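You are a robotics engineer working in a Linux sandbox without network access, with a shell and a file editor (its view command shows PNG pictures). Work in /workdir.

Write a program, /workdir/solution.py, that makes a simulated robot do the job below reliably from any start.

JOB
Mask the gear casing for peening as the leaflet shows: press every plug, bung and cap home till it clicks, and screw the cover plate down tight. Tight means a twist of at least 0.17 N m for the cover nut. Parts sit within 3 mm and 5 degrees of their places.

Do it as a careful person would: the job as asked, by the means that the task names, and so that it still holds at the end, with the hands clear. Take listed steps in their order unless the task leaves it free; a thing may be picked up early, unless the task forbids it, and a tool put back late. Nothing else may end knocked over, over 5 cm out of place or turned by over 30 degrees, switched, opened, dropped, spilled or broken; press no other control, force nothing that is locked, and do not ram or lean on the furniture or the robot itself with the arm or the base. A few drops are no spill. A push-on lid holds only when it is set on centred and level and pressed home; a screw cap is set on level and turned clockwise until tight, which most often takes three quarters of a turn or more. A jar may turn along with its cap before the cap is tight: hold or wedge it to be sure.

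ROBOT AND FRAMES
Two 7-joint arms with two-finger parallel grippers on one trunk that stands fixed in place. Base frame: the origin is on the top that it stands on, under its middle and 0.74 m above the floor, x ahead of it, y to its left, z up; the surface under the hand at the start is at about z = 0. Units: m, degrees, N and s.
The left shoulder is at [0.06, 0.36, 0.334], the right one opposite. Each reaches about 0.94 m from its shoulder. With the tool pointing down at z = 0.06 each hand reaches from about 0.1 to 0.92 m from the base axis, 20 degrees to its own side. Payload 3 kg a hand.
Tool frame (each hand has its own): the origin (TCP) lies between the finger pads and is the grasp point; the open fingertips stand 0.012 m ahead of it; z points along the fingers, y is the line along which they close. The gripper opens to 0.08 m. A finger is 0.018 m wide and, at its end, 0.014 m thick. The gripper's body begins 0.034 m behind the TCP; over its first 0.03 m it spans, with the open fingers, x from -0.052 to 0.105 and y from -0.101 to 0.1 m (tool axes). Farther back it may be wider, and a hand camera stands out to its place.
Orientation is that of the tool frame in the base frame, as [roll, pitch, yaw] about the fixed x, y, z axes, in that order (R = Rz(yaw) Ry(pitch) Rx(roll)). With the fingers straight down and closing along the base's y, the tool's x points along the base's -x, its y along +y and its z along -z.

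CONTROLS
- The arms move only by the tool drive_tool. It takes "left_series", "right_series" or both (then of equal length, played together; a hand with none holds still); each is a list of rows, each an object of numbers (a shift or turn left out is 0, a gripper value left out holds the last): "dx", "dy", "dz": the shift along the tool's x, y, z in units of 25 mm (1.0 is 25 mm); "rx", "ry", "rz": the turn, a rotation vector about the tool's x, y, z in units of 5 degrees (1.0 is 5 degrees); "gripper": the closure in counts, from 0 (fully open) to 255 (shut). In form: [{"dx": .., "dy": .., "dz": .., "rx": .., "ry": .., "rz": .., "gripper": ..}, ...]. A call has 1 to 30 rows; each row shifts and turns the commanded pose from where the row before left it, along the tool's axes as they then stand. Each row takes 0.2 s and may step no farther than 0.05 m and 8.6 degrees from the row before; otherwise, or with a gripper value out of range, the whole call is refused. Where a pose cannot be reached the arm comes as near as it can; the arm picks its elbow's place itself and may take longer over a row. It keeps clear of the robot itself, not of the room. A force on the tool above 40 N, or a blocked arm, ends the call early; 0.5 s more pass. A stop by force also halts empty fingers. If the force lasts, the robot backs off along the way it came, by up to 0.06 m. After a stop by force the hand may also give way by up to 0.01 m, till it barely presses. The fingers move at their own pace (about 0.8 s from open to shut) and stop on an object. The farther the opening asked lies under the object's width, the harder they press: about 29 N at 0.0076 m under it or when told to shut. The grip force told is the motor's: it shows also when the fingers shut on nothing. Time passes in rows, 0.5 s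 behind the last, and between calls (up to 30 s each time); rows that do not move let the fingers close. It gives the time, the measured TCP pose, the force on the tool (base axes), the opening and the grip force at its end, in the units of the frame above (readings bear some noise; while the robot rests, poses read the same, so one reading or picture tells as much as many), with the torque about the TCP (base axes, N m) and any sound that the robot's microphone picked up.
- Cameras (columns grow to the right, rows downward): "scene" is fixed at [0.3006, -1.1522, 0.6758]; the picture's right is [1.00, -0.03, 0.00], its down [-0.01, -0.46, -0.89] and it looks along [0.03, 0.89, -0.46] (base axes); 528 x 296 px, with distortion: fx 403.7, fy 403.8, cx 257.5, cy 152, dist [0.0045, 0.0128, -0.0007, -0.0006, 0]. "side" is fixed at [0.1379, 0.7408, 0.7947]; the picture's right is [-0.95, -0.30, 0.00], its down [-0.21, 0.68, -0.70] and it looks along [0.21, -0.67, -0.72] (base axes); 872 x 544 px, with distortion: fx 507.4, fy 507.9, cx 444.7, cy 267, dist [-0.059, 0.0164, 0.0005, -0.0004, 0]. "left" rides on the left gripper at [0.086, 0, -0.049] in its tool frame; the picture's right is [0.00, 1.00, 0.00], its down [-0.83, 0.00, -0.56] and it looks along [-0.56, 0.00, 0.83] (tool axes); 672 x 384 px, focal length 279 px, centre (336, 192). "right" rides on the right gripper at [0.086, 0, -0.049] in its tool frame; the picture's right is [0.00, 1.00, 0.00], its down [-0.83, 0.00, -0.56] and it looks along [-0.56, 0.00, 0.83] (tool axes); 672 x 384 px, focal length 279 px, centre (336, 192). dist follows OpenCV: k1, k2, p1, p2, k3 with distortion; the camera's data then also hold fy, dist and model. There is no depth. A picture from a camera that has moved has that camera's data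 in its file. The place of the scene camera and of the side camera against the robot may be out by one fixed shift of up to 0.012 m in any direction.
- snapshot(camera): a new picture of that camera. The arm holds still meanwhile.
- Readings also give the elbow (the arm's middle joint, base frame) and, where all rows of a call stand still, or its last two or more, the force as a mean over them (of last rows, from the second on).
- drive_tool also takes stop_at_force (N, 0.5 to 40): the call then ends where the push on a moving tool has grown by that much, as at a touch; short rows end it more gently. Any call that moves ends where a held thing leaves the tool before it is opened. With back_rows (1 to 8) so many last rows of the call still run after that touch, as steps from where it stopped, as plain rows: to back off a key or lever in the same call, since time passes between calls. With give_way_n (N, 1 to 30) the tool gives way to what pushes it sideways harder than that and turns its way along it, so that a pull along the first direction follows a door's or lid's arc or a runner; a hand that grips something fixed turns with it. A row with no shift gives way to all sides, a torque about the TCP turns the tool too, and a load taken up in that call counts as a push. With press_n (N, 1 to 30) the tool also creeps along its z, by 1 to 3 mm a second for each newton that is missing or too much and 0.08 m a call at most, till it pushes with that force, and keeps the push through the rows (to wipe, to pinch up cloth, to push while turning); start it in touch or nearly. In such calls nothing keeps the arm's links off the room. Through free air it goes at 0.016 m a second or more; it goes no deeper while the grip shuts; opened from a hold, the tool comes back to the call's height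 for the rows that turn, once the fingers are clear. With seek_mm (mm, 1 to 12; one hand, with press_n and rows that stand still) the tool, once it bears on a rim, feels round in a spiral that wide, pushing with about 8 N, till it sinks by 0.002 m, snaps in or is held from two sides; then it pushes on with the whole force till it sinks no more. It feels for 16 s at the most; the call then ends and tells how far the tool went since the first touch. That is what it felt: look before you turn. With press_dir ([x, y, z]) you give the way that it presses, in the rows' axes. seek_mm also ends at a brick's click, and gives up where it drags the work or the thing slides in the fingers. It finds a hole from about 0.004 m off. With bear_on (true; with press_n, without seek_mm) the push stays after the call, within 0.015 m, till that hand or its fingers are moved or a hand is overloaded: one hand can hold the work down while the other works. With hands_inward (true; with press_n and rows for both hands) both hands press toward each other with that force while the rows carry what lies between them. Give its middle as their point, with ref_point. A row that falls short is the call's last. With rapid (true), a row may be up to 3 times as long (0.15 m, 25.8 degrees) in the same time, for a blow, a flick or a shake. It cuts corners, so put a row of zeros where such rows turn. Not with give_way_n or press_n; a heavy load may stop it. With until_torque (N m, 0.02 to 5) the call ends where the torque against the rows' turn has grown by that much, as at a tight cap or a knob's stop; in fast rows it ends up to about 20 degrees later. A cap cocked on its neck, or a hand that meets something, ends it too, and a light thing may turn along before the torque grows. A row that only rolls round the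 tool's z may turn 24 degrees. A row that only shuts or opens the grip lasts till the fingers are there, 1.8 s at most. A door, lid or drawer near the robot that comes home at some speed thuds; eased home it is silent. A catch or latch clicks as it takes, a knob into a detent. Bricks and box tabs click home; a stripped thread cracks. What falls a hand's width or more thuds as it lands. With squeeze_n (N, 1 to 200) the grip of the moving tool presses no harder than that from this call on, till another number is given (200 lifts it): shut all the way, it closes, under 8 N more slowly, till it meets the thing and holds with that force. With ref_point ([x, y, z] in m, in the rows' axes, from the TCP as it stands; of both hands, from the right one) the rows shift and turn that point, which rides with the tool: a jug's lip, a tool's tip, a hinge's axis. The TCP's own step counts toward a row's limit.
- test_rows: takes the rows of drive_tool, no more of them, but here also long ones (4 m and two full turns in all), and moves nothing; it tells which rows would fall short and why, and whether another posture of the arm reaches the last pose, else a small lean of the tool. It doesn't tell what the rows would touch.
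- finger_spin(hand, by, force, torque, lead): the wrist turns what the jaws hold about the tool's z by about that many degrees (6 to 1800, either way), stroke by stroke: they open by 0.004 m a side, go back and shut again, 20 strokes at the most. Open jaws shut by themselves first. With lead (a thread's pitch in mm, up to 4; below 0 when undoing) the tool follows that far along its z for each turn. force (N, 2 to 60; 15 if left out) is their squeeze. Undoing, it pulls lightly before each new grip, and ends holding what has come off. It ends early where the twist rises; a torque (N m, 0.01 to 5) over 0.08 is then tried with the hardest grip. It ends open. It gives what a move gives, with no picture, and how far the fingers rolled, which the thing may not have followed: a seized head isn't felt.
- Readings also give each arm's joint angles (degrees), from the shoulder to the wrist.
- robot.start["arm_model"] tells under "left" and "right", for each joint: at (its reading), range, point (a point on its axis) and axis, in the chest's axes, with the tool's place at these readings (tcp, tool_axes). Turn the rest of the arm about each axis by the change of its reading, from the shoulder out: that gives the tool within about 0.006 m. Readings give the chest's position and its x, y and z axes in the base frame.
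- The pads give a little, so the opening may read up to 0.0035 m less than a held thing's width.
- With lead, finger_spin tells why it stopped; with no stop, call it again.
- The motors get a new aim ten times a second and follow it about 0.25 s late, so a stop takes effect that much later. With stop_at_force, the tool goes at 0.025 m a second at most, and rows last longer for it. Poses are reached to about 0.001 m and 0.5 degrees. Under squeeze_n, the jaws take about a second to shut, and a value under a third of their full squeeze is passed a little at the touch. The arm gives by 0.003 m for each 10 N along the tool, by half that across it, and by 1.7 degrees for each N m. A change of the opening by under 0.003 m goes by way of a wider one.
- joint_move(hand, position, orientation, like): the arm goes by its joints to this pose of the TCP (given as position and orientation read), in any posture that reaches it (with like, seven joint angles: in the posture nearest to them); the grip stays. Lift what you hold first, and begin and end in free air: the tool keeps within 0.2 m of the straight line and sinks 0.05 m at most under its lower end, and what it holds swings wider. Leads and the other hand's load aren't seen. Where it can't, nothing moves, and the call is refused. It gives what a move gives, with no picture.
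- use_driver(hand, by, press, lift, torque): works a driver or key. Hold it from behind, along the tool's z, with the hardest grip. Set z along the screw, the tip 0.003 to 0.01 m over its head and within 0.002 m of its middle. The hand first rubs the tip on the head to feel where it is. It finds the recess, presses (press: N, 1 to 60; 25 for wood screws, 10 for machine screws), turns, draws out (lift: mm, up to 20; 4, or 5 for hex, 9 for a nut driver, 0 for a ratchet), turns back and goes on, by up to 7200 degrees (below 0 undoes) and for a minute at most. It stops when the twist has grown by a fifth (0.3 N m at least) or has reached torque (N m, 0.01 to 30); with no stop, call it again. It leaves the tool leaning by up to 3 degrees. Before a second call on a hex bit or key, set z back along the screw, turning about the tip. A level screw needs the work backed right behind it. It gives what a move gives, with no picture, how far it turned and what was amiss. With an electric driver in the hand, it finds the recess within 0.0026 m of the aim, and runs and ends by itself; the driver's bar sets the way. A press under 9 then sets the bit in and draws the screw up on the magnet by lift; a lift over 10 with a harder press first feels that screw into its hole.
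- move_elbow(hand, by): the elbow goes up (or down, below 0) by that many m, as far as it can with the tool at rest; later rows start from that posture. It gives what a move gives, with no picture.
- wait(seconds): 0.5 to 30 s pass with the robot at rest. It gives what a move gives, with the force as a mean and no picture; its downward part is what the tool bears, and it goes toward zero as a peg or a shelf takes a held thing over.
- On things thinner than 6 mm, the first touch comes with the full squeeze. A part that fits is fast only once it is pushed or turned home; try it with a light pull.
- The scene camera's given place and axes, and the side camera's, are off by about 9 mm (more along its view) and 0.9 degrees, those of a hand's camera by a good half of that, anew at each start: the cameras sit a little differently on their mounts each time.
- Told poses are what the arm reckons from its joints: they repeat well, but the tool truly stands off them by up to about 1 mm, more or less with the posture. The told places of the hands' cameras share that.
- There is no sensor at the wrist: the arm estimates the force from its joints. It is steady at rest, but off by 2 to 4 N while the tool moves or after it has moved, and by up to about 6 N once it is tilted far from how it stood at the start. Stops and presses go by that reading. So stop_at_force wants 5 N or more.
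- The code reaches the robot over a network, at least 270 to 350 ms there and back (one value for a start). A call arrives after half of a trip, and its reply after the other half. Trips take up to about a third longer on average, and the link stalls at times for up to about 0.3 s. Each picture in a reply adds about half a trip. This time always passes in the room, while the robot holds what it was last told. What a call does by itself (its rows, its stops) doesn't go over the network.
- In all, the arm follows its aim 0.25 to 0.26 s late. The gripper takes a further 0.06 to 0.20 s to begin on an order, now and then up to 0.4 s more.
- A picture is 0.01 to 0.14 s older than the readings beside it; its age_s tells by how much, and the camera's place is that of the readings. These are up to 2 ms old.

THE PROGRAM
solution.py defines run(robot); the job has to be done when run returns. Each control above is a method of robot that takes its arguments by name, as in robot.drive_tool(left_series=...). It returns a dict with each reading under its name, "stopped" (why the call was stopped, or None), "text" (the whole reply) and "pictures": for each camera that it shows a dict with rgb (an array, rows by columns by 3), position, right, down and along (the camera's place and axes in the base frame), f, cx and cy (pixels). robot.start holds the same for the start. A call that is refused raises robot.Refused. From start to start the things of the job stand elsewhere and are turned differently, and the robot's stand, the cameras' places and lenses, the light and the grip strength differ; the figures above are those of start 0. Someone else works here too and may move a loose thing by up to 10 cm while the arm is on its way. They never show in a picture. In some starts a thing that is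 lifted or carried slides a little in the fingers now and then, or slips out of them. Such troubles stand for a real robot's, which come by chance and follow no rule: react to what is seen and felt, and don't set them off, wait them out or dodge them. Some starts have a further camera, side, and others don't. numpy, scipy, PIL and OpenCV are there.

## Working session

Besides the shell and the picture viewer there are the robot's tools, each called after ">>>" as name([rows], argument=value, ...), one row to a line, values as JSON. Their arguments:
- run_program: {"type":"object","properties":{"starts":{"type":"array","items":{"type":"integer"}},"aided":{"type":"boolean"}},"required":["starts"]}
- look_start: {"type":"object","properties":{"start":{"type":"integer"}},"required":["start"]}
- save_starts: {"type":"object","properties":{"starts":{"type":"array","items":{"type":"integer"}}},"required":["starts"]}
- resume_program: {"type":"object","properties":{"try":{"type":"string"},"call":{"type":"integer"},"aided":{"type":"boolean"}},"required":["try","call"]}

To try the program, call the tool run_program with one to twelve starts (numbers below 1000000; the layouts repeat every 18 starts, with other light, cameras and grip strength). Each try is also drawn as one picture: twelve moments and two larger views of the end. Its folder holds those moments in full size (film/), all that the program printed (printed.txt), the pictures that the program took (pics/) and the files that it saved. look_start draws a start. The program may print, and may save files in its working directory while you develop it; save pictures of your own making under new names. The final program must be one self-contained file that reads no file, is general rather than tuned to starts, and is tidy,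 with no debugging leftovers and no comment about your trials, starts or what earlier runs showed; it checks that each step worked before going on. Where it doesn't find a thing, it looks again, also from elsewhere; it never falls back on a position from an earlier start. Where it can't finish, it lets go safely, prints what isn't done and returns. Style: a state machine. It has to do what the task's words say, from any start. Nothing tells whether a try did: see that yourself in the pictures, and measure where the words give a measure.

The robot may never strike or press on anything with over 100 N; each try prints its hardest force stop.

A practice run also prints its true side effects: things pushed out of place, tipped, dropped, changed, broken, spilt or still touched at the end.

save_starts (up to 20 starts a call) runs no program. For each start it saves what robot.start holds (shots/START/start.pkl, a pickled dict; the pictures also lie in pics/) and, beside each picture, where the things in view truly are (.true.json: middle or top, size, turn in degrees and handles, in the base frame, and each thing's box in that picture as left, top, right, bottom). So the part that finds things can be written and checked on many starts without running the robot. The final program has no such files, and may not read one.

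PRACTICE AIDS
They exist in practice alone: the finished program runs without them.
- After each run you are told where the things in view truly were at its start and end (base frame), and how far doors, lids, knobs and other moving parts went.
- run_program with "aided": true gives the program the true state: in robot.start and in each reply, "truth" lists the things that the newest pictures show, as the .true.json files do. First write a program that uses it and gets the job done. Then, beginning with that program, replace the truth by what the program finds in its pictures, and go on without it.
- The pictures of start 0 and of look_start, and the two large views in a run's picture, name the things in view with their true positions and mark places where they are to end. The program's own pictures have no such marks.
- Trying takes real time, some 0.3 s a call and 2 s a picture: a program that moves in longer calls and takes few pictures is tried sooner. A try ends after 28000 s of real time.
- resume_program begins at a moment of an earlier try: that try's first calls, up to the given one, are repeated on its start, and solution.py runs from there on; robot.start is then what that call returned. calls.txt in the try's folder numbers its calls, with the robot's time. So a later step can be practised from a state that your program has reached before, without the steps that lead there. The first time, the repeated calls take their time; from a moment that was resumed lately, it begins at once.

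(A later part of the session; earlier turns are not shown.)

```bash
cd /workdir; cat build.sh; wc -l src/*; cat src/i_job*
```

```text
#!/bin/bash
# build.sh            final program;  build.sh dev [stop states]   with logging
cd /workdir
if [ "$1" = dev ]; then (cat src/*.py; echo "_STOP='$2'.split()"; cat debug.py; cat extra.py 2>/dev/null) > solution.py; else cat src/*.py > solution.py; fi
python3 -c "import ast;ast.parse(open('solution.py').read())" && python3 -m pyflakes solution.py 2>/dev/null; wc -l solution.py
   118 src/a_geo.py
   106 src/b_arm.py
   119 src/c_things.py
   332 src/d_camera.py
   214 src/e_shapes.py
   391 src/f_room.py
   394 src/g_plan.py
   149 src/h_rig.py
   476 src/i_job.py
  2299 total


# ---------------------------------------------------------- state machine

class State(Enum):
    SURVEY = auto()      # map the bench, calibrate the cameras, find the parts
    CHOOSE = auto()      # plan the next part of the leaflet
    SEARCH = auto()      # look for parts again, from other places
    EXAMINE = auto()     # look at one part closely from two sides
    APPROACH = auto()    # go over the part and see that it is still there
    GRIP = auto()
    CARRY = auto()       # go over its place and see how it sits in the fingers
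    REPLAN = auto()      # find another way to put down what the fingers hold
    SET = auto()         # put it on its seat
    LAY = auto()         # put it on a free spot, to grip it better from there
    RELEASE = auto()
    PRESS = auto()       # press a plug, bung or cap home and level with the shut fingers
    TIGHTEN = auto()     # screw a nut down
    RECOVER = auto()     # get the hand clear after a halted move
    INSPECT = auto()     # look over the finished casing
    FINISH = auto()
    DONE = auto()


# Poses for the survey: x, y to the hand's own side, z, tilt.
WIDE_VIEWS = ((0.38, 0.52, 0.30, 34), (0.40, 0.46, 0.30, 6), (0.40, 0.14, 0.30, 8), (0.33, 0.17, 0.27, 45))
SET_FORCE, PRESS_FORCES = 18, (22, 30)
ARM_GIVE = 0.27 * MM                            # for each newton
THREAD_PITCH, NUT_START = 1 * MM, 6.3 * MM      # a nut's thread takes so far over its seat
STROKE_ANGLE, LAST_STROKES, SNUG_TORQUE, TIGHT_TORQUE = 270, 6, 0.16, 0.3
MOST_SETS, MOST_SEARCHES, MOST_HALTS = 2, 3, 25


class Job:
    """Each state is the method of its name, which gives the next state."""

    def __init__(self, robot):
        self.rig, self.room = Rig(robot), Room()
        self.space = Space(self.rig.arms, self.room.heights())
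        self.hand = HANDS[0]
        self.part = self.plan = None
        self.stance = None             # the one that the hand has gone down to
        self.held = None               # the pose of the held part in the tool frame
        self.width = 0.0               # the opening at which it is held
        self.shift = np.zeros(3)       # of the seat, as the hand's camera sees it from close by
        self.failed = []               # hands and poses at which a move went wrong
        self.turns_left = {kind: 14 + 6 * len(places_of(kind)) for kind in KINDS}
        self.sets = self.searches = self.halts = self.inspections = 0
        self.random = np.random.default_rng(0)

    def run(self):
        state = State.SURVEY
        while state is not State.DONE:
            try:
                state = getattr(self, state.name.lower())()
            except Halted as halt:
                self.note_failure(f"Halted in {state.name.lower()}: {halt}", weight=2)
                self.halts += 1
                ending = state is State.FINISH or self.halts > MOST_HALTS
                state = State.DONE if state is State.FINISH else State.FINISH if ending else State.RECOVER
        missing = [seat.kind.name for seat in self.room.seats if not seat.done]
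        print(f"Not done: {', '.join(missing)}." if missing else "The casing is masked.")

    # -- helpers

    def go(self, hand, posture):
        """Parks the other arm, and brings this one into a posture."""
        self.hand = hand
        self.rig.travel(other_hand(hand), PARKED, self.space)
        self.rig.travel(hand, posture, self.space)

    def view_from(self, hand, posture):
        self.go(hand, posture)
        self.rig.call("wait", seconds=0.5)
        return self.rig.look(hand)

    def views_from(self, hand, poses):
        """Pictures from those of the poses that the hand can reach."""
        views = []
        for pose in poses:
            posture, _ = self.space.posture(hand, pose, self.rig.joints[hand])
            if posture is not None:
                views.append(self.view_from(hand, posture))
        return views

    def wide_views(self, hand, scatter):
        side = self.rig.arms[hand].side
        offsets = self.random.uniform(-1, 1, (len(WIDE_VIEWS), 3)) * [0.05, 0.08, 60] * scatter
        return self.views_from(hand, [Pose(np.array([x + dx, side * y + 0.04 + dy, z]), pointing_down(yaw, tilt))
                                      for (x, y, z, tilt), (dx, dy, yaw) in zip(WIDE_VIEWS, offsets)])

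    def casing_views(self, hand, yaws):
        middle = self.room.casing.p + UP * 0.2
        return self.views_from(hand, [Pose(middle + turn(2, yaw)[:, 0] * 0.01, pointing_down(yaw, 18)) for yaw in yaws])

    def remap(self):
        self.space = Space(self.rig.arms, self.room.heights())

    def planner(self, part):
        return Planner(self.space, self.room, part, self.rig.joints, self.failed)

    def note_failure(self, message, weight=1):
        print(message)
        if self.stance:
            self.failed += [(self.hand, self.stance.tool)] * weight

    def come_over(self, stance, height, opening=None):
        """Brings the plan's hand to that height over a stance."""
        self.hand, self.stance = self.plan.hand, stance
        self.go(self.hand, stance.above)
        self.rig.glide(self.hand, stance.tool.shifted(UP * height), opening)

    def look_over(self, stance, height, opening=None):
        self.come_over(stance, height, opening)
        return self.rig.look(self.hand)

    def rise(self, opening=None):
        """Sets the fingers, and lifts the working hand to where it may travel."""
        rig, stance, self.stance = self.rig, self.stance, None
        way_out = stance and rig.arms[self.hand].tool(stance.above).p
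        if stance and np.linalg.norm(rig.tool(self.hand).p - stance.tool.p) < np.linalg.norm(way_out - stance.tool.p):
            rig.lift(self.hand, min(stance.tool.p[2] + LOOK_HEIGHT, way_out[2]), opening, way_out)
            opening = None
        for height in TRAVEL_HEIGHTS:
            rig.lift(self.hand, height - 2 * MM, opening)
            joints, opening = rig.joints, None
            if self.space.clearance(self.hand, joints[self.hand][None], joints[other_hand(self.hand)])[0] > -0.008:
                break

    def shut(self, least, most):
        """Shuts the fingers, and tells whether they stopped on something between those widths."""
        self.rig.drive(self.hand, [closure(0)])
        self.width = self.rig.opening(self.hand)
        return least - 4 * MM < self.width < most + 2 * MM

    def holding(self):
        return self.rig.opening(self.hand) > min(self.width, self.part.kind.width) - 3 * MM

    def let_go(self):
        """Opens the fingers a little, and lifts the hand."""
        self.held = None
        self.rise(self.width + 9 * MM)

    def lost(self):
        print(f"The {self.part.kind.name} has left the fingers.")
        self.let_go()
        return State.SEARCH

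    # -- looking

    def survey(self):
        rig, room = self.rig, self.room
        views = [] if self.halts else [rig.view(hand, rig.robot.start["pictures"][hand]) for hand in HANDS]
        for hand in HANDS:
            tool = rig.tool(hand)
            rig.glide(hand, Pose(np.array([min(tool.p[0], 0.42), tool.p[1], max(tool.p[2], 0.34)]), tool.R))
        views += [view for hand in HANDS for view in self.wide_views(hand, scatter=bool(self.halts))]
        room.casing = find_casing(views, room.seats)
        if room.casing is None:
            raise Halted("the casing doesn't show")
        views = [view for hand in HANDS[::-1] for view in self.casing_views(hand, (-75, 0, 75))] + views
        room.casing, misfit = calibrate(views, room.seats, room.casing)
        if misfit > 0.6 or not room.furnish(views):
            raise Halted("the pictures don't fit the casing and its leaflet")
        room.surveyed = True
        room.detect(views)
        room.detect_plate(views)
        return State.CHOOSE

    def search(self):
        self.searches += 1
        self.remap()
        views = self.casing_views(self.hand, (-60, 60))
        for hand in (self.hand, other_hand(self.hand)):
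            views += self.wide_views(hand, scatter=self.searches > 1)
        self.room.loose = []
        self.room.detect(views)
        if not self.room.seats[0].filled:
            self.room.detect_plate(views)
        return State.CHOOSE

    def examine(self):
        self.part.examined = True
        hand, postures = self.space.viewpoints(self.part.pose.p, self.rig.joints)
        self.room.examine(self.part, [self.view_from(hand, posture) for posture in postures])
        return State.CHOOSE

    def inspect(self):
        self.inspections += 1
        views = self.casing_views(self.hand, (-50, 50))
        for seat in self.room.seats:
            pose = self.room.seat_pose(seat)
            if seat.done and not any(self.room.shows_at(view, seat.kind, pose) for view in views):
                print(f"A {seat.kind.name} is off its seat.")
                self.room.clear(seat)
                return State.SEARCH
        return State.FINISH

    # -- choosing

    def choose(self):
        room = self.room
        self.remap()
        waiting = [seat for seat in room.seats if not seat.done and self.turns_left[seat.kind]
                   and (seat.kind is not NUT or room.seats[0].done)]
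        if not waiting:
            return State.INSPECT if self.inspections < 3 else State.FINISH
        kind = waiting[0].kind
        self.turns_left[kind] -= 1
        for seat in waiting:
            if seat.kind is kind and seat.filled:
                self.part = room.part_on(seat)
                planner = self.planner(self.part)
                self.plan = planner.to_screw(seat) if kind is NUT else planner.to_press(seat)
                seat.done = not self.plan and self.rig.clicked
                return State.CHOOSE if not self.plan else State.TIGHTEN if kind is NUT else State.PRESS
        parts = sorted((part for part in room.loose if part.kind is kind), key=self.urgency)
        for self.part in parts:
            if not self.part.examined and (self.part.tilt > 6 or len(self.part.sights) < 2 or kind is NUT):
                return State.EXAMINE
        for self.part, to_seat in self.moves_for(parts):
            planner = self.planner(self.part)
            self.plan = planner.to_seat(self.part.pose) if to_seat else planner.to_free_spot()
            if self.plan:
                return State.APPROACH
        if self.searches < MOST_SEARCHES:
            return State.SEARCH
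        self.turns_left[kind] = self.searches = 0
        return State.CHOOSE

    def urgency(self, part):
        """Parts that gave trouble come last; lying ones first, as few seats suit their grips."""
        troubles = sum(np.linalg.norm(pose.p - part.pose.p) < 0.04 for _, pose in self.failed)
        return troubles // 2, part.tilt < 30, abs(part.pose.p[1] - self.rig.arms[self.hand].shoulder[1])

    def moves_for(self, parts):
        """What to try in turn: a part to its seat, a part to a free spot, a neighbour out of the way."""
        yield from product(parts, [True])
        yield from product(parts, [False])
        for part, neighbour in product(parts, self.room.loose):
            if neighbour not in parts and np.linalg.norm(neighbour.pose.p - part.pose.p) < 0.07:
                yield neighbour, False

    # -- fetching

    def approach(self):
        plan, part, before = self.plan, self.part, self.part.pose
        self.room.review(self.look_over(plan.pick, LOOK_HEIGHT, plan.pick.opening))
        self.plan = None
        if part in self.room.loose and np.linalg.norm(part.pose.p - before.p) < 8 * MM:
            planner = self.planner(part)
            self.plan = (planner.to_seat(part.pose, [plan.hand], plan.pick.tool) if plan.seat
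                         else planner.to_free_spot([plan.hand], plan.pick.tool))
        if self.plan:
            return State.GRIP
        self.note_failure(f"The {part.kind.name} doesn't lie as planned.")
        self.rise()
        return State.CHOOSE

    def grip(self):
        rig, part, kind, pick = self.rig, self.part, self.part.kind, self.plan.pick
        rig.lower(self.hand, pick.tool, 5 * MM, 10, pick.opening)
        tool = rig.tool(self.hand)
        widths = (kind.width, kind.width) if self.plan.seat else (2 * kind.rings[0, 2] + 2 * MM, pick.opening - 5 * MM)
        if np.linalg.norm(tool.p - pick.tool.p) > 2.5 * MM:
            self.note_failure(f"The fingers didn't get down to the {kind.name}.")
        elif not self.shut(*widths):
            self.note_failure(f"The fingers didn't get the {kind.name}.")
        else:
            self.held, self.sets = squared(tool.inverse().then(part.pose), kind), 0
            self.room.loose.remove(part)
            self.rise()
            return State.CARRY if self.holding() else self.lost()
        self.rise(pick.opening)
        part.examined = False
        return State.EXAMINE

    def carry(self):
        plan, kind = self.plan, self.part.kind
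        view = self.look_over(plan.place, kind.entry - kind.seated + 15 * MM if plan.seat else LOOK_HEIGHT)
        if not self.holding():
            return self.lost()
        view.robot = []                # all of it lies behind the part and its seat
        seen = self.room.in_hand(view, kind, view.tool.then(self.held))
        if seen:
            self.held = view.tool.inverse().then(seen)
        self.sets += 1
        tool = self.tool_for(plan.target)
        slip = (tool.p - plan.place.tool.p) / MM
        if np.hypot(*slip[:2]) > 3 or not -3 < slip[2] < 9 or turn_between(tool.R, plan.place.tool.R) > 7:
            print(f"The {kind.name} has shifted in the fingers.")
            if self.sets < 2 * MOST_SETS:
                return State.REPLAN
        if not plan.seat:
            return State.LAY
        self.shift = casing_shift(view, self.room.seats, self.room.casing)
        return State.SET

    def replan(self):
        self.rise()
        if not self.holding():
            return self.lost()
        planner, held = self.planner(self.part), squared(self.held, self.part.kind)
        to_seat = self.plan.seat and self.sets < MOST_SETS and planner.put_down(self.hand, held, planner.free_seats)
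        plan = (to_seat or planner.put_down(self.hand, held, planner.resting_poses)
                or planner.put_down(self.hand, held, planner.tumbling_poses))
        if not plan:
            raise Halted("there is no place to put the part down")
        self.plan = plan
        return State.CARRY

    # -- putting on

    def tool_for(self, target):
        """The tool's pose that brings the held part to a target, turned as little as may be."""
        part = self.rig.tool(self.hand).then(self.held)
        if self.part.kind is PLATE:
            turned = min(target.R @ turn(2, (0, 180)), key=lambda axes: turn_between(axes, part.R))
            return Pose(target.p, turned).then(self.held.inverse())
        return leaned(part, target.p, target.R[:, 2]).then(self.held.inverse())

    def set(self):
        kind = self.part.kind
        home = self.tool_for(self.plan.target.shifted(self.shift))
        self.rig.clicked = False
        seated = self.slip_on(home) if kind in (PLATE, NUT) else self.push_in(home)
        if not self.holding():
            return self.lost()
        if seated:
            return State.RELEASE
        self.note_failure(f"The {kind.name} didn't go onto its seat.")
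        return State.REPLAN

    def height_over(self, home):
        return self.rig.tool(self.hand).p[2] - home.p[2]

    def feel_in(self, force):
        """Eases off, and lets the held part feel its way in, straight down."""
        self.rig.lift(self.hand, self.rig.tool(self.hand).p[2] + 3 * MM)
        down = self.rig.tool(self.hand).R.T @ -UP
        self.rig.drive(self.hand, [{}] * 10, press_n=force, seek_mm=3, press_dir=down.tolist())

    def slip_on(self, home):
        """Lowers the plate over its studs, or a nut onto the start of its thread."""
        kind = self.part.kind
        rest = home.shifted(UP * NUT_START * (kind is NUT))
        self.rig.lower(self.hand, rest.shifted(-UP * 1.5 * MM), kind.entry - kind.seated + 4 * MM, 7)
        if self.height_over(rest) > 1.5 * MM:
            self.feel_in(6)
        return self.height_over(rest) < 2 * MM

    def push(self, home, over, force):
        """Pushes down toward a pose with that force, slowly from so high over it."""
        self.rig.lower(self.hand, home.shifted(-UP * force * ARM_GIVE), over + force * ARM_GIVE, force)

    def push_in(self, home):
        """Pushes a plug, bung or cap in; where it meets the rim, it feels its way."""
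        kind = self.part.kind
        self.push(home, kind.entry - kind.seated + 2 * MM, SET_FORCE)
        if not self.rig.clicked and self.height_over(home) > 4 * MM:
            self.feel_in(12)
        return self.rig.clicked or self.height_over(home) < 4 * MM

    def release(self):
        room, seat = self.room, self.plan.seat
        self.let_go()
        view = self.rig.look(self.hand)
        pose = self.plan.target.shifted(UP * NUT_START * (seat.kind is NUT))
        if not room.shows_at(view, seat.kind, pose):
            print(f"The {seat.kind.name} didn't stay on its seat.")
            return State.SEARCH
        room.fitted.append(Part(seat.kind, pose))
        seat.filled, seat.done = True, seat.kind is PLATE
        self.searches = 0
        room.review(view)
        return State.CHOOSE

    def press(self):
        """The part is home once it has clicked and the fingers feel its top at the right height."""
        plan, part = self.plan, self.part
        self.come_over(plan.pick, 15 * MM, 0)
        for force in PRESS_FORCES:
            self.push(plan.pick.tool, 4 * MM, force)
            if self.rig.clicked and self.height_over(plan.pick.tool) < MM:
                break
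        plan.seat.done = self.rig.clicked and abs(self.height_over(plan.pick.tool)) < 2 * MM
        self.rise()
        if plan.seat.done:
            return State.CHOOSE
        print(f"The {part.kind.name} hasn't clicked home.")
        self.room.clear(plan.seat)
        self.room.loose.append(part)
        return State.EXAMINE

    def lay(self):
        rest = self.tool_for(self.plan.target)
        self.rig.lower(self.hand, rest.shifted(-UP * MM), 6 * MM, 6)
        if not self.holding():
            return self.lost()
        if self.height_over(rest) > 15 * MM:
            raise Halted("the hand didn't get down")
        self.part = Part(self.part.kind, self.rig.tool(self.hand).then(self.held))
        self.room.loose.append(self.part)
        self.let_go()
        return State.EXAMINE

    # -- screwing

    def stroke(self, start, torque):
        """Grips and turns the nut, then opens and goes back to that start of the next stroke.

        Gives how far the fingers turned before the torque stopped them.
        """
        rig, hand, degrees = self.rig, self.hand, STROKE_ANGLE
        if not self.shut(NUT.width, NUT.width):
            raise Halted("the fingers didn't get the cover nut")
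        wrist = rig.joints[hand][6]
        if rig.drive(hand, twist(degrees, THREAD_PITCH), until_torque=torque):
            rolled = abs(rig.joints[hand][6] - wrist)
            degrees = rolled + wrap(heading(start.R[:, 0]) - heading(rig.tool(hand).R[:, 0]) - rolled)
        back = twist(-degrees)
        there = reduce(Pose.then, map(step_of, back), rig.aims[hand])
        rig.drive(hand, [closure(self.plan.pick.opening)] + back + rows_between(there, start, CAREFUL_SPEED) + [{}])
        rig.aims[hand] = rig.tool(hand)
        return degrees

    def tighten(self):
        """Runs the nut down till it is snug or shows on the plate. It is tight once a higher torque
        stops it again and again, or once the fingers have slipped round it for whole strokes."""
        plan, nut = self.plan, self.part
        view = self.look_over(plan.pick, 25 * MM, plan.pick.opening)
        start = plan.pick.tool.shifted(casing_shift(view, self.room.seats, self.room.casing))
        self.rig.lower(self.hand, start, 3 * MM, 10)
        travel, sunk, stops, holds = nut.pose.p[2] - plan.target.p[2], 0.0, 0, 0
        snug = travel < 2 * MM
        while not snug and sunk < travel + 1.6 * THREAD_PITCH:
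            degrees = self.stroke(start.shifted(-UP * min(sunk + THREAD_PITCH / 3, travel)),
                                  SNUG_TORQUE if sunk > travel - THREAD_PITCH else TIGHT_TORQUE)
            sunk, stops = sunk + max(degrees, 60) / 360 * THREAD_PITCH, stops + 1 if degrees < 120 else 0
            snug = stops == 2
        for _ in range(LAST_STROKES if snug else 0):
            holds += self.stroke(start.shifted(-UP * travel), TIGHT_TORQUE) < 120
            if holds == 3:
                break
        self.rise(plan.pick.opening)
        view = self.rig.look(self.hand)
        nut.pose.p[2] = np.clip(self.room.height_of(view, nut), plan.target.p[2], plan.target.p[2] + NUT_START)
        if not self.room.shows_at(view, NUT, nut.pose):
            print("The cover nut has come off its stud.")
            self.room.clear(plan.seat)
            return State.SEARCH
        plan.seat.done = snug and nut.pose.p[2] < plan.target.p[2] + 2 * MM
        return State.CHOOSE

    # -- troubles and the end

    def recover(self):
        if not self.room.surveyed:
            return State.SURVEY
        if self.held is not None:
            return State.REPLAN
        self.rise()
        return State.CHOOSE

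    def finish(self):
        if self.held is not None:
            tool = self.rig.tool(self.hand)
            self.rig.lower(self.hand, Pose(np.r_[tool.p[:2], 10 * MM], tool.R), 1, 6)
            self.let_go()
        self.rise()
        self.go(self.hand, PARKED)
        return State.DONE


def run(robot):
    Job(robot).run()
```

```bash
cd /workdir; cat lg.sh; ./lg.sh 025_start51 150 330 | head -150
```

```text
#!/bin/bash
# lg.sh run from_t to_t
python3 - "$@" <<'P'
import sys,re
t=0;a,b=float(sys.argv[2]),float(sys.argv[3]);skip=False
for l in open(f'/workdir/runs/{sys.argv[1]}/log.txt'):
    m=re.match(r'\s+\d+ t([\d.]+)',l)
    if m: t=float(m.group(1))
    if a<=t<=b:
        if re.match(r'\s+\d+ snapshot',l) and len(sys.argv)<5: continue
        l=re.sub(r' e \[[^\]]*\]','',l.rstrip())
        for x,y in (('the force on the tool changed by as much as was asked','FSTOP'),("; the commanded pose now lies on the row's",''),('stop_at_force','saf'),('the force on the tool passed its limit at','LIMIT'),('(the readings are from after the stop)',''),('until_torque','ut'),('the torque grew by the amount asked','TQ')): l=l.replace(x,y)
        print(re.sub(r'\s+',' ',l).replace('[ ','[')[:190])
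P
 69 t151.5 joint l [625.5 24. 319.2] q [-6 18 38 104 -5 51 -2] d1 F [-0.2 -1.1 -0.2] g54.1/0
 70 t156.3 joint l [369.4 817.5 318.1] q [-139 7 85 120 -7 58 -22] d2 F [0.8 -0.9 1.3] g54.1/0
 71 t161.4 joint r [580.7 -242.7 150.2] q [5 14 8 131 -3 36 -15] d1 F [3.3 -1.8 -0.2] g80.1/0
 74 t166.6 joint r [615.4 -252.5 149.7] q [8 18 4 124 -2 38 -108] d1 F [-1. -0.4 0.3] g80.1/0
 casing [340.1 68.9 0. ] -0.01
 cover nut [602.5 -229.6 8. ] t1 n7
CHOOSE
 plan right cover nut [602.5 -229.6 8. ] t1 -> [374.6 -23.6 79.4] cost 2.2 0.5 0.5 th0 o0.0 z13.9 w18 cpu 0.6
APPROACH cover nut
 77 t171.2 joint r [602.3 -229.6 150. ] q [16 17 -3 126 1 36 -92] d2 F [1.5 0. -0.6] g80.1/0
 78 t172.9 drive4 r [602.8 -229.4 64.4] q [16 28 -2 125 2 26 -92] F [-0.1 0.3 -1. ] g42.1/0
 plan right cover nut [602.5 -229.5 8.1] t1 -> [374.6 -23.6 79.4] cost 2.1 0.4 0.5 th0 o0.0 z13.9 w18 cpu 0.4
 TRUE [603. -230. 8.] tilt 0 tool est [602.5 -229.5 8.1]
GRIP cover nut
 80 t177.6 drive15 r [603.3 -229. 14.6] q [14 35 -1 122 2 23 -93] F [1.8 -0.5 1.2] g42.1/0 {'saf': 10}
 81 t179.0 drive1 r [602.6 -228.9 15. ] q [14 35 -1 122 2 23 -93] F [1. -0.2 0. ] g23.9/40
 82 t181.1 drive6 r [602.8 -229. 150.2] q [16 17 -3 125 2 38 -93] F [0.7 -0.1 -2.3] g23.9/40
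 held [0.3 0. 6.5] lean -0.2 -0.0
 TRUE [603. -230. 143.] tilt 0 tool [1.1 0. 7.2] est
CARRY cover nut
 83 t183.5 joint r [436.4 -101. 134. ] q [27 7 7 144 -1 33 -82] d1 F [1.1 -0.4 -0.3] g23.7/40
 84 t185.0 joint r [374.8 -23.9 150. ] q [34 4 13 145 -2 31 -72] d2 F [1.2 -1.7 -2. ] g23.7/40
 85 t186.5 drive3 r [375. -24. 111.2] q [34 10 12 145 -5 25 -70] F [0.5 -2.2 0. ] g23.7/40
 in_hand True
 held [0.3 0. 7. ] lean -0.2 -0.0 shift [-0.6 0.9 0. ]
 TRUE [375. -25. 104.] tilt 1 tool [0.9 0.5 7.2] est
SET cover nut
 87 t190.3 drive12 r [373.9 -23.3 94.7] q [34 13 12 145 -6 23 -68] F [-0.8 -1.5 -1.2] g23.7/40 {'saf': 7} STOP 10 (right): FSTOP line, as far along as the tool got
 88 t192.3 drive2 r [374.4 -22.8 97.9] q [34 12 12 145 -6 23 -68] F [-0.2 -1.5 -2.8] g23.7/40
 89 t197.8 drive10 r [373.3 -23.2 93.1] q [34 13 12 145 -7 22 -68] F [2.2 -1.7 0.7] g23.7/41 {'press_n': 6, 'seek_mm': 3} the right went: [0.0, -0.0001, -0.0001] STOP 10 (right): it sank and
 TRUE [374. -24. 85.] tilt 0 tool [1. -0.2 8.1] est
RELEASE cover nut
 90 t199.8 drive5 r [374.3 -23.5 149.9] q [32 4 14 145 -2 31 -72] F [0.6 0.3 -1.5] g32.5/0
 shows_at ('cover nut', np.False_)
PRINT The cover nut didn't stay on its seat.
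 TRUE [374. -24. 85.] tilt 0 tool est
SEARCH
 92 t205.4 joint r [345.2 60.3 200.1] q [39 3 14 139 28 35 90] d1 F [2.4 -1.5 -2.4] g32.5/0
 95 t210.6 joint r [345.2 77.5 200.1] q [61 15 -4 117 0 66 -3] d0 F [-1.7 -0.7 -0.5] g32.5/0
 98 t215.7 joint r [379.4 -480.2 300.3] q [-10 -13 -6 136 -9 90 -12] d1 F [0.7 1.3 0.4] g32.5/0
 101 t219.3 joint r [399.8 -420.1 300.2] q [-9 -31 0 153 -1 64 -9] d0 F [-0.8 -1.4 -1. ] g32.5/0
 104 t223.6 joint r [399.9 -99.7 299.4] q [34 -15 2 139 6 62 33] d2 F [1.8 -1.2 -0.9] g32.5/0
 107 t227.3 joint r [329.9 -129.9 270.1] q [13 -4 16 133 21 92 21] d1 F [0.1 1.6 -1. ] g32.5/0
 110 t234.6 joint r [369.8 -817.9 318. ] q [-138 7 84 120 -7 58 -22] d2 F [1.5 -1. -1. ] g32.5/0
 111 t238.7 joint l [379.9 560.2 299.7] q [-33 -8 8 131 -13 88 -21] d3 F [0.5 2. 0.9] g54.1/0
 114 t242.3 joint l [399.7 500.1 300.1] q [-24 -26 2 149 -1 63 -21] d1 F [0.6 -0.2 1.1] g54.1/0
 117 t246.7 joint l [400.2 179.5 300.2] q [25 -22 2 146 4 64 24] d0 F [-0.3 0.1 1. ] g54.1/0
 120 t250.4 joint l [330.3 209.9 270.6] q [20 -9 0 139 14 93 15] d0 F [0.7 2.3 1. ] g54.1/0
 casing [340.1 68.9 0. ] -0.01
 stud cap [272.1 -121.7 8.6] t102 n6 0.5
 stud cap [164.9 -207.8 11.1] t1 n4 2.8
 cover nut [374. -23.7 85.5] t1 n6
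 large bung [497.4 5.3 16. ] t0 n6
 wide plug [485.1 87. 15.7] t1 n5
 small plug [217.8 169.2 16.4] t1 n5
 small plug [206. 213.9 16.2] t0 n4
 small plug [259. 293. 16.2] t0 n4
 small plug [262. 416. 16.6] t1 n3
 small bung [277.5 -315. 20.4] t1 n4
 stud cap [354.1 -224.1 15.4] t1 n4 3.2
 cover nut [454.4 -204.3 11.5] t1 n4
 stud cap [528.7 -361. 11.6] t1 n2 1.5
 small plug [473.4 330.4 15.8] t1 n4
 small plug [272. 485.9 16.2] t0 n3
 wide plug [363.1 483. 15.6] t1 n4
CHOOSE
EXAMINE cover nut
 123 t259.3 joint l [392. -13.4 150.1] q [47 9 1 138 0 33 79] d2 F [1.5 -0.2 0.6] g54.1/0
 126 t264.3 joint l [384.9 -42. 149.9] q [51 12 0 134 0 34 -9] d0 F [1. -0.3 1.1] g54.1/0
 casing [340.1 68.9 0. ] -0.01
 cover nut [374.1 -24.1 85.4] t1 n7
CHOOSE
EXAMINE cover nut
 129 t269.4 joint l [465.3 -184.5 150. ] q [50 35 4 97 -2 49 -65] d2 F [0.2 0.2 1.2] g54.1/0
 132 t274.6 joint l [433.9 -192.2 149.9] q [60 33 -4 100 3 48 24] d0 F [0.5 0.3 0.7] g54.1/0
 casing [340.1 68.9 0. ] -0.01
 stud cap [354.1 -224. 15.1] t0 n6 9.9
 cover nut [454.1 -204.2 11.6] t1 n7
CHOOSE
 plan left cover nut [374.1 -24.1 85.4] t1 -> [305.6 -23.6 79.4] cost 2.4 0.7 0.5 th0 o0.0 z13.9 w18 cpu 0.4
APPROACH cover nut
 135 t279.7 joint l [374. -23.8 150.3] q [52 8 -2 139 0 32 36] d0 F [-0.2 -0.1 0.9] g54.1/0
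 136 t281.0 drive2 l [374.1 -24. 141.3] q [52 10 -2 139 0 30 36] F [0.4 0.1 0.1] g42.1/0
 plan left cover nut [374. -24.2 85.4] t1 -> [305.6 -23.6 79.4] cost 2.3 0.6 0.4 th0 o0.0 z13.9 w18 cpu 0.6
 TRUE [374. -24. 85.] tilt 0 tool est [374. -24.2 85.4]
GRIP cover nut
 138 t286.0 drive15 l [373.9 -24.2 92.3] q [52 17 -1 139 0 23 35] F [0.9 0.7 1.2] g42.1/0 {'saf': 10}
 139 t287.3 drive1 l [373.8 -24.2 91.2] q [52 17 -1 139 0 23 36] F [-1. 0.1 2.6] g24.2/40
 140 t288.6 drive4 l [372.5 -23.9 96.9] q [52 16 -1 139 0 24 36] F [-0.1 -0.7 1.2] g23.9/40 STOP 2 (left): LIMIT 40 N 
 141 t290.0 drive3 l [372.6 -23.8 138.5] q [52 10 -1 139 -1 30 36] F [0.7 0.4 0. ] g0.0/31 STOP 3 (left): the held thing left the tool
PRINT The cover nut has left the fingers.
 142 t291.9 drive3 l [372.3 -23.6 147.5] q [52 9 -1 139 -1 31 36] F [0.9 -0.9 -0.5] g33.0/0
 TRUE [374. -24. 85.] tilt 0 tool est
SEARCH
 143 t294.1 joint l [344.5 60.2 199.7] q [48 -2 0 139 -4 60 -9] d16 F [0.3 -0.2 -0.5] g33.0/0
 146 t299.2 joint l [345.5 77.9 200.3] q [35 -13 6 156 32 38 75] d1 F [0.2 1.2 0.2] g33.0/0
 149 t304.5 joint l [338.5 613.4 300.1] q [-53 -6 12 128 -2 91 -6] d0 F [-1.2 0.5 0.6] g33.0/0
 152 t309.4 joint l [373.6 560.1 300. ] q [-26 -29 -4 152 -9 58 -78] d1 F [-0.4 0.1 1. ] g33.0/0
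 155 t314.9 joint l [383.2 124.1 299.9] q [35 -20 0 143 4 64 26] d2 F [0.8 0.3 1.4] g33.0/0
 158 t319.3 joint l [359.3 167.3 270.1] q [-5 -1 44 129 -10 96 -12] d7 F [1.5 0.9 2.2] g33.0/0
 161 t326.0 joint l [369.1 817.9 317.6] q [-139 7 84 120 -7 58 -22] d2 F [0.3 -1. 0.4] g33.0/0
 162 t329.8 joint r [370.1 -527.9 299.6] q [-41 -11 7 134 9 90 12] d0 F [2.8 -0.4 -0.9] g32.5/0
```

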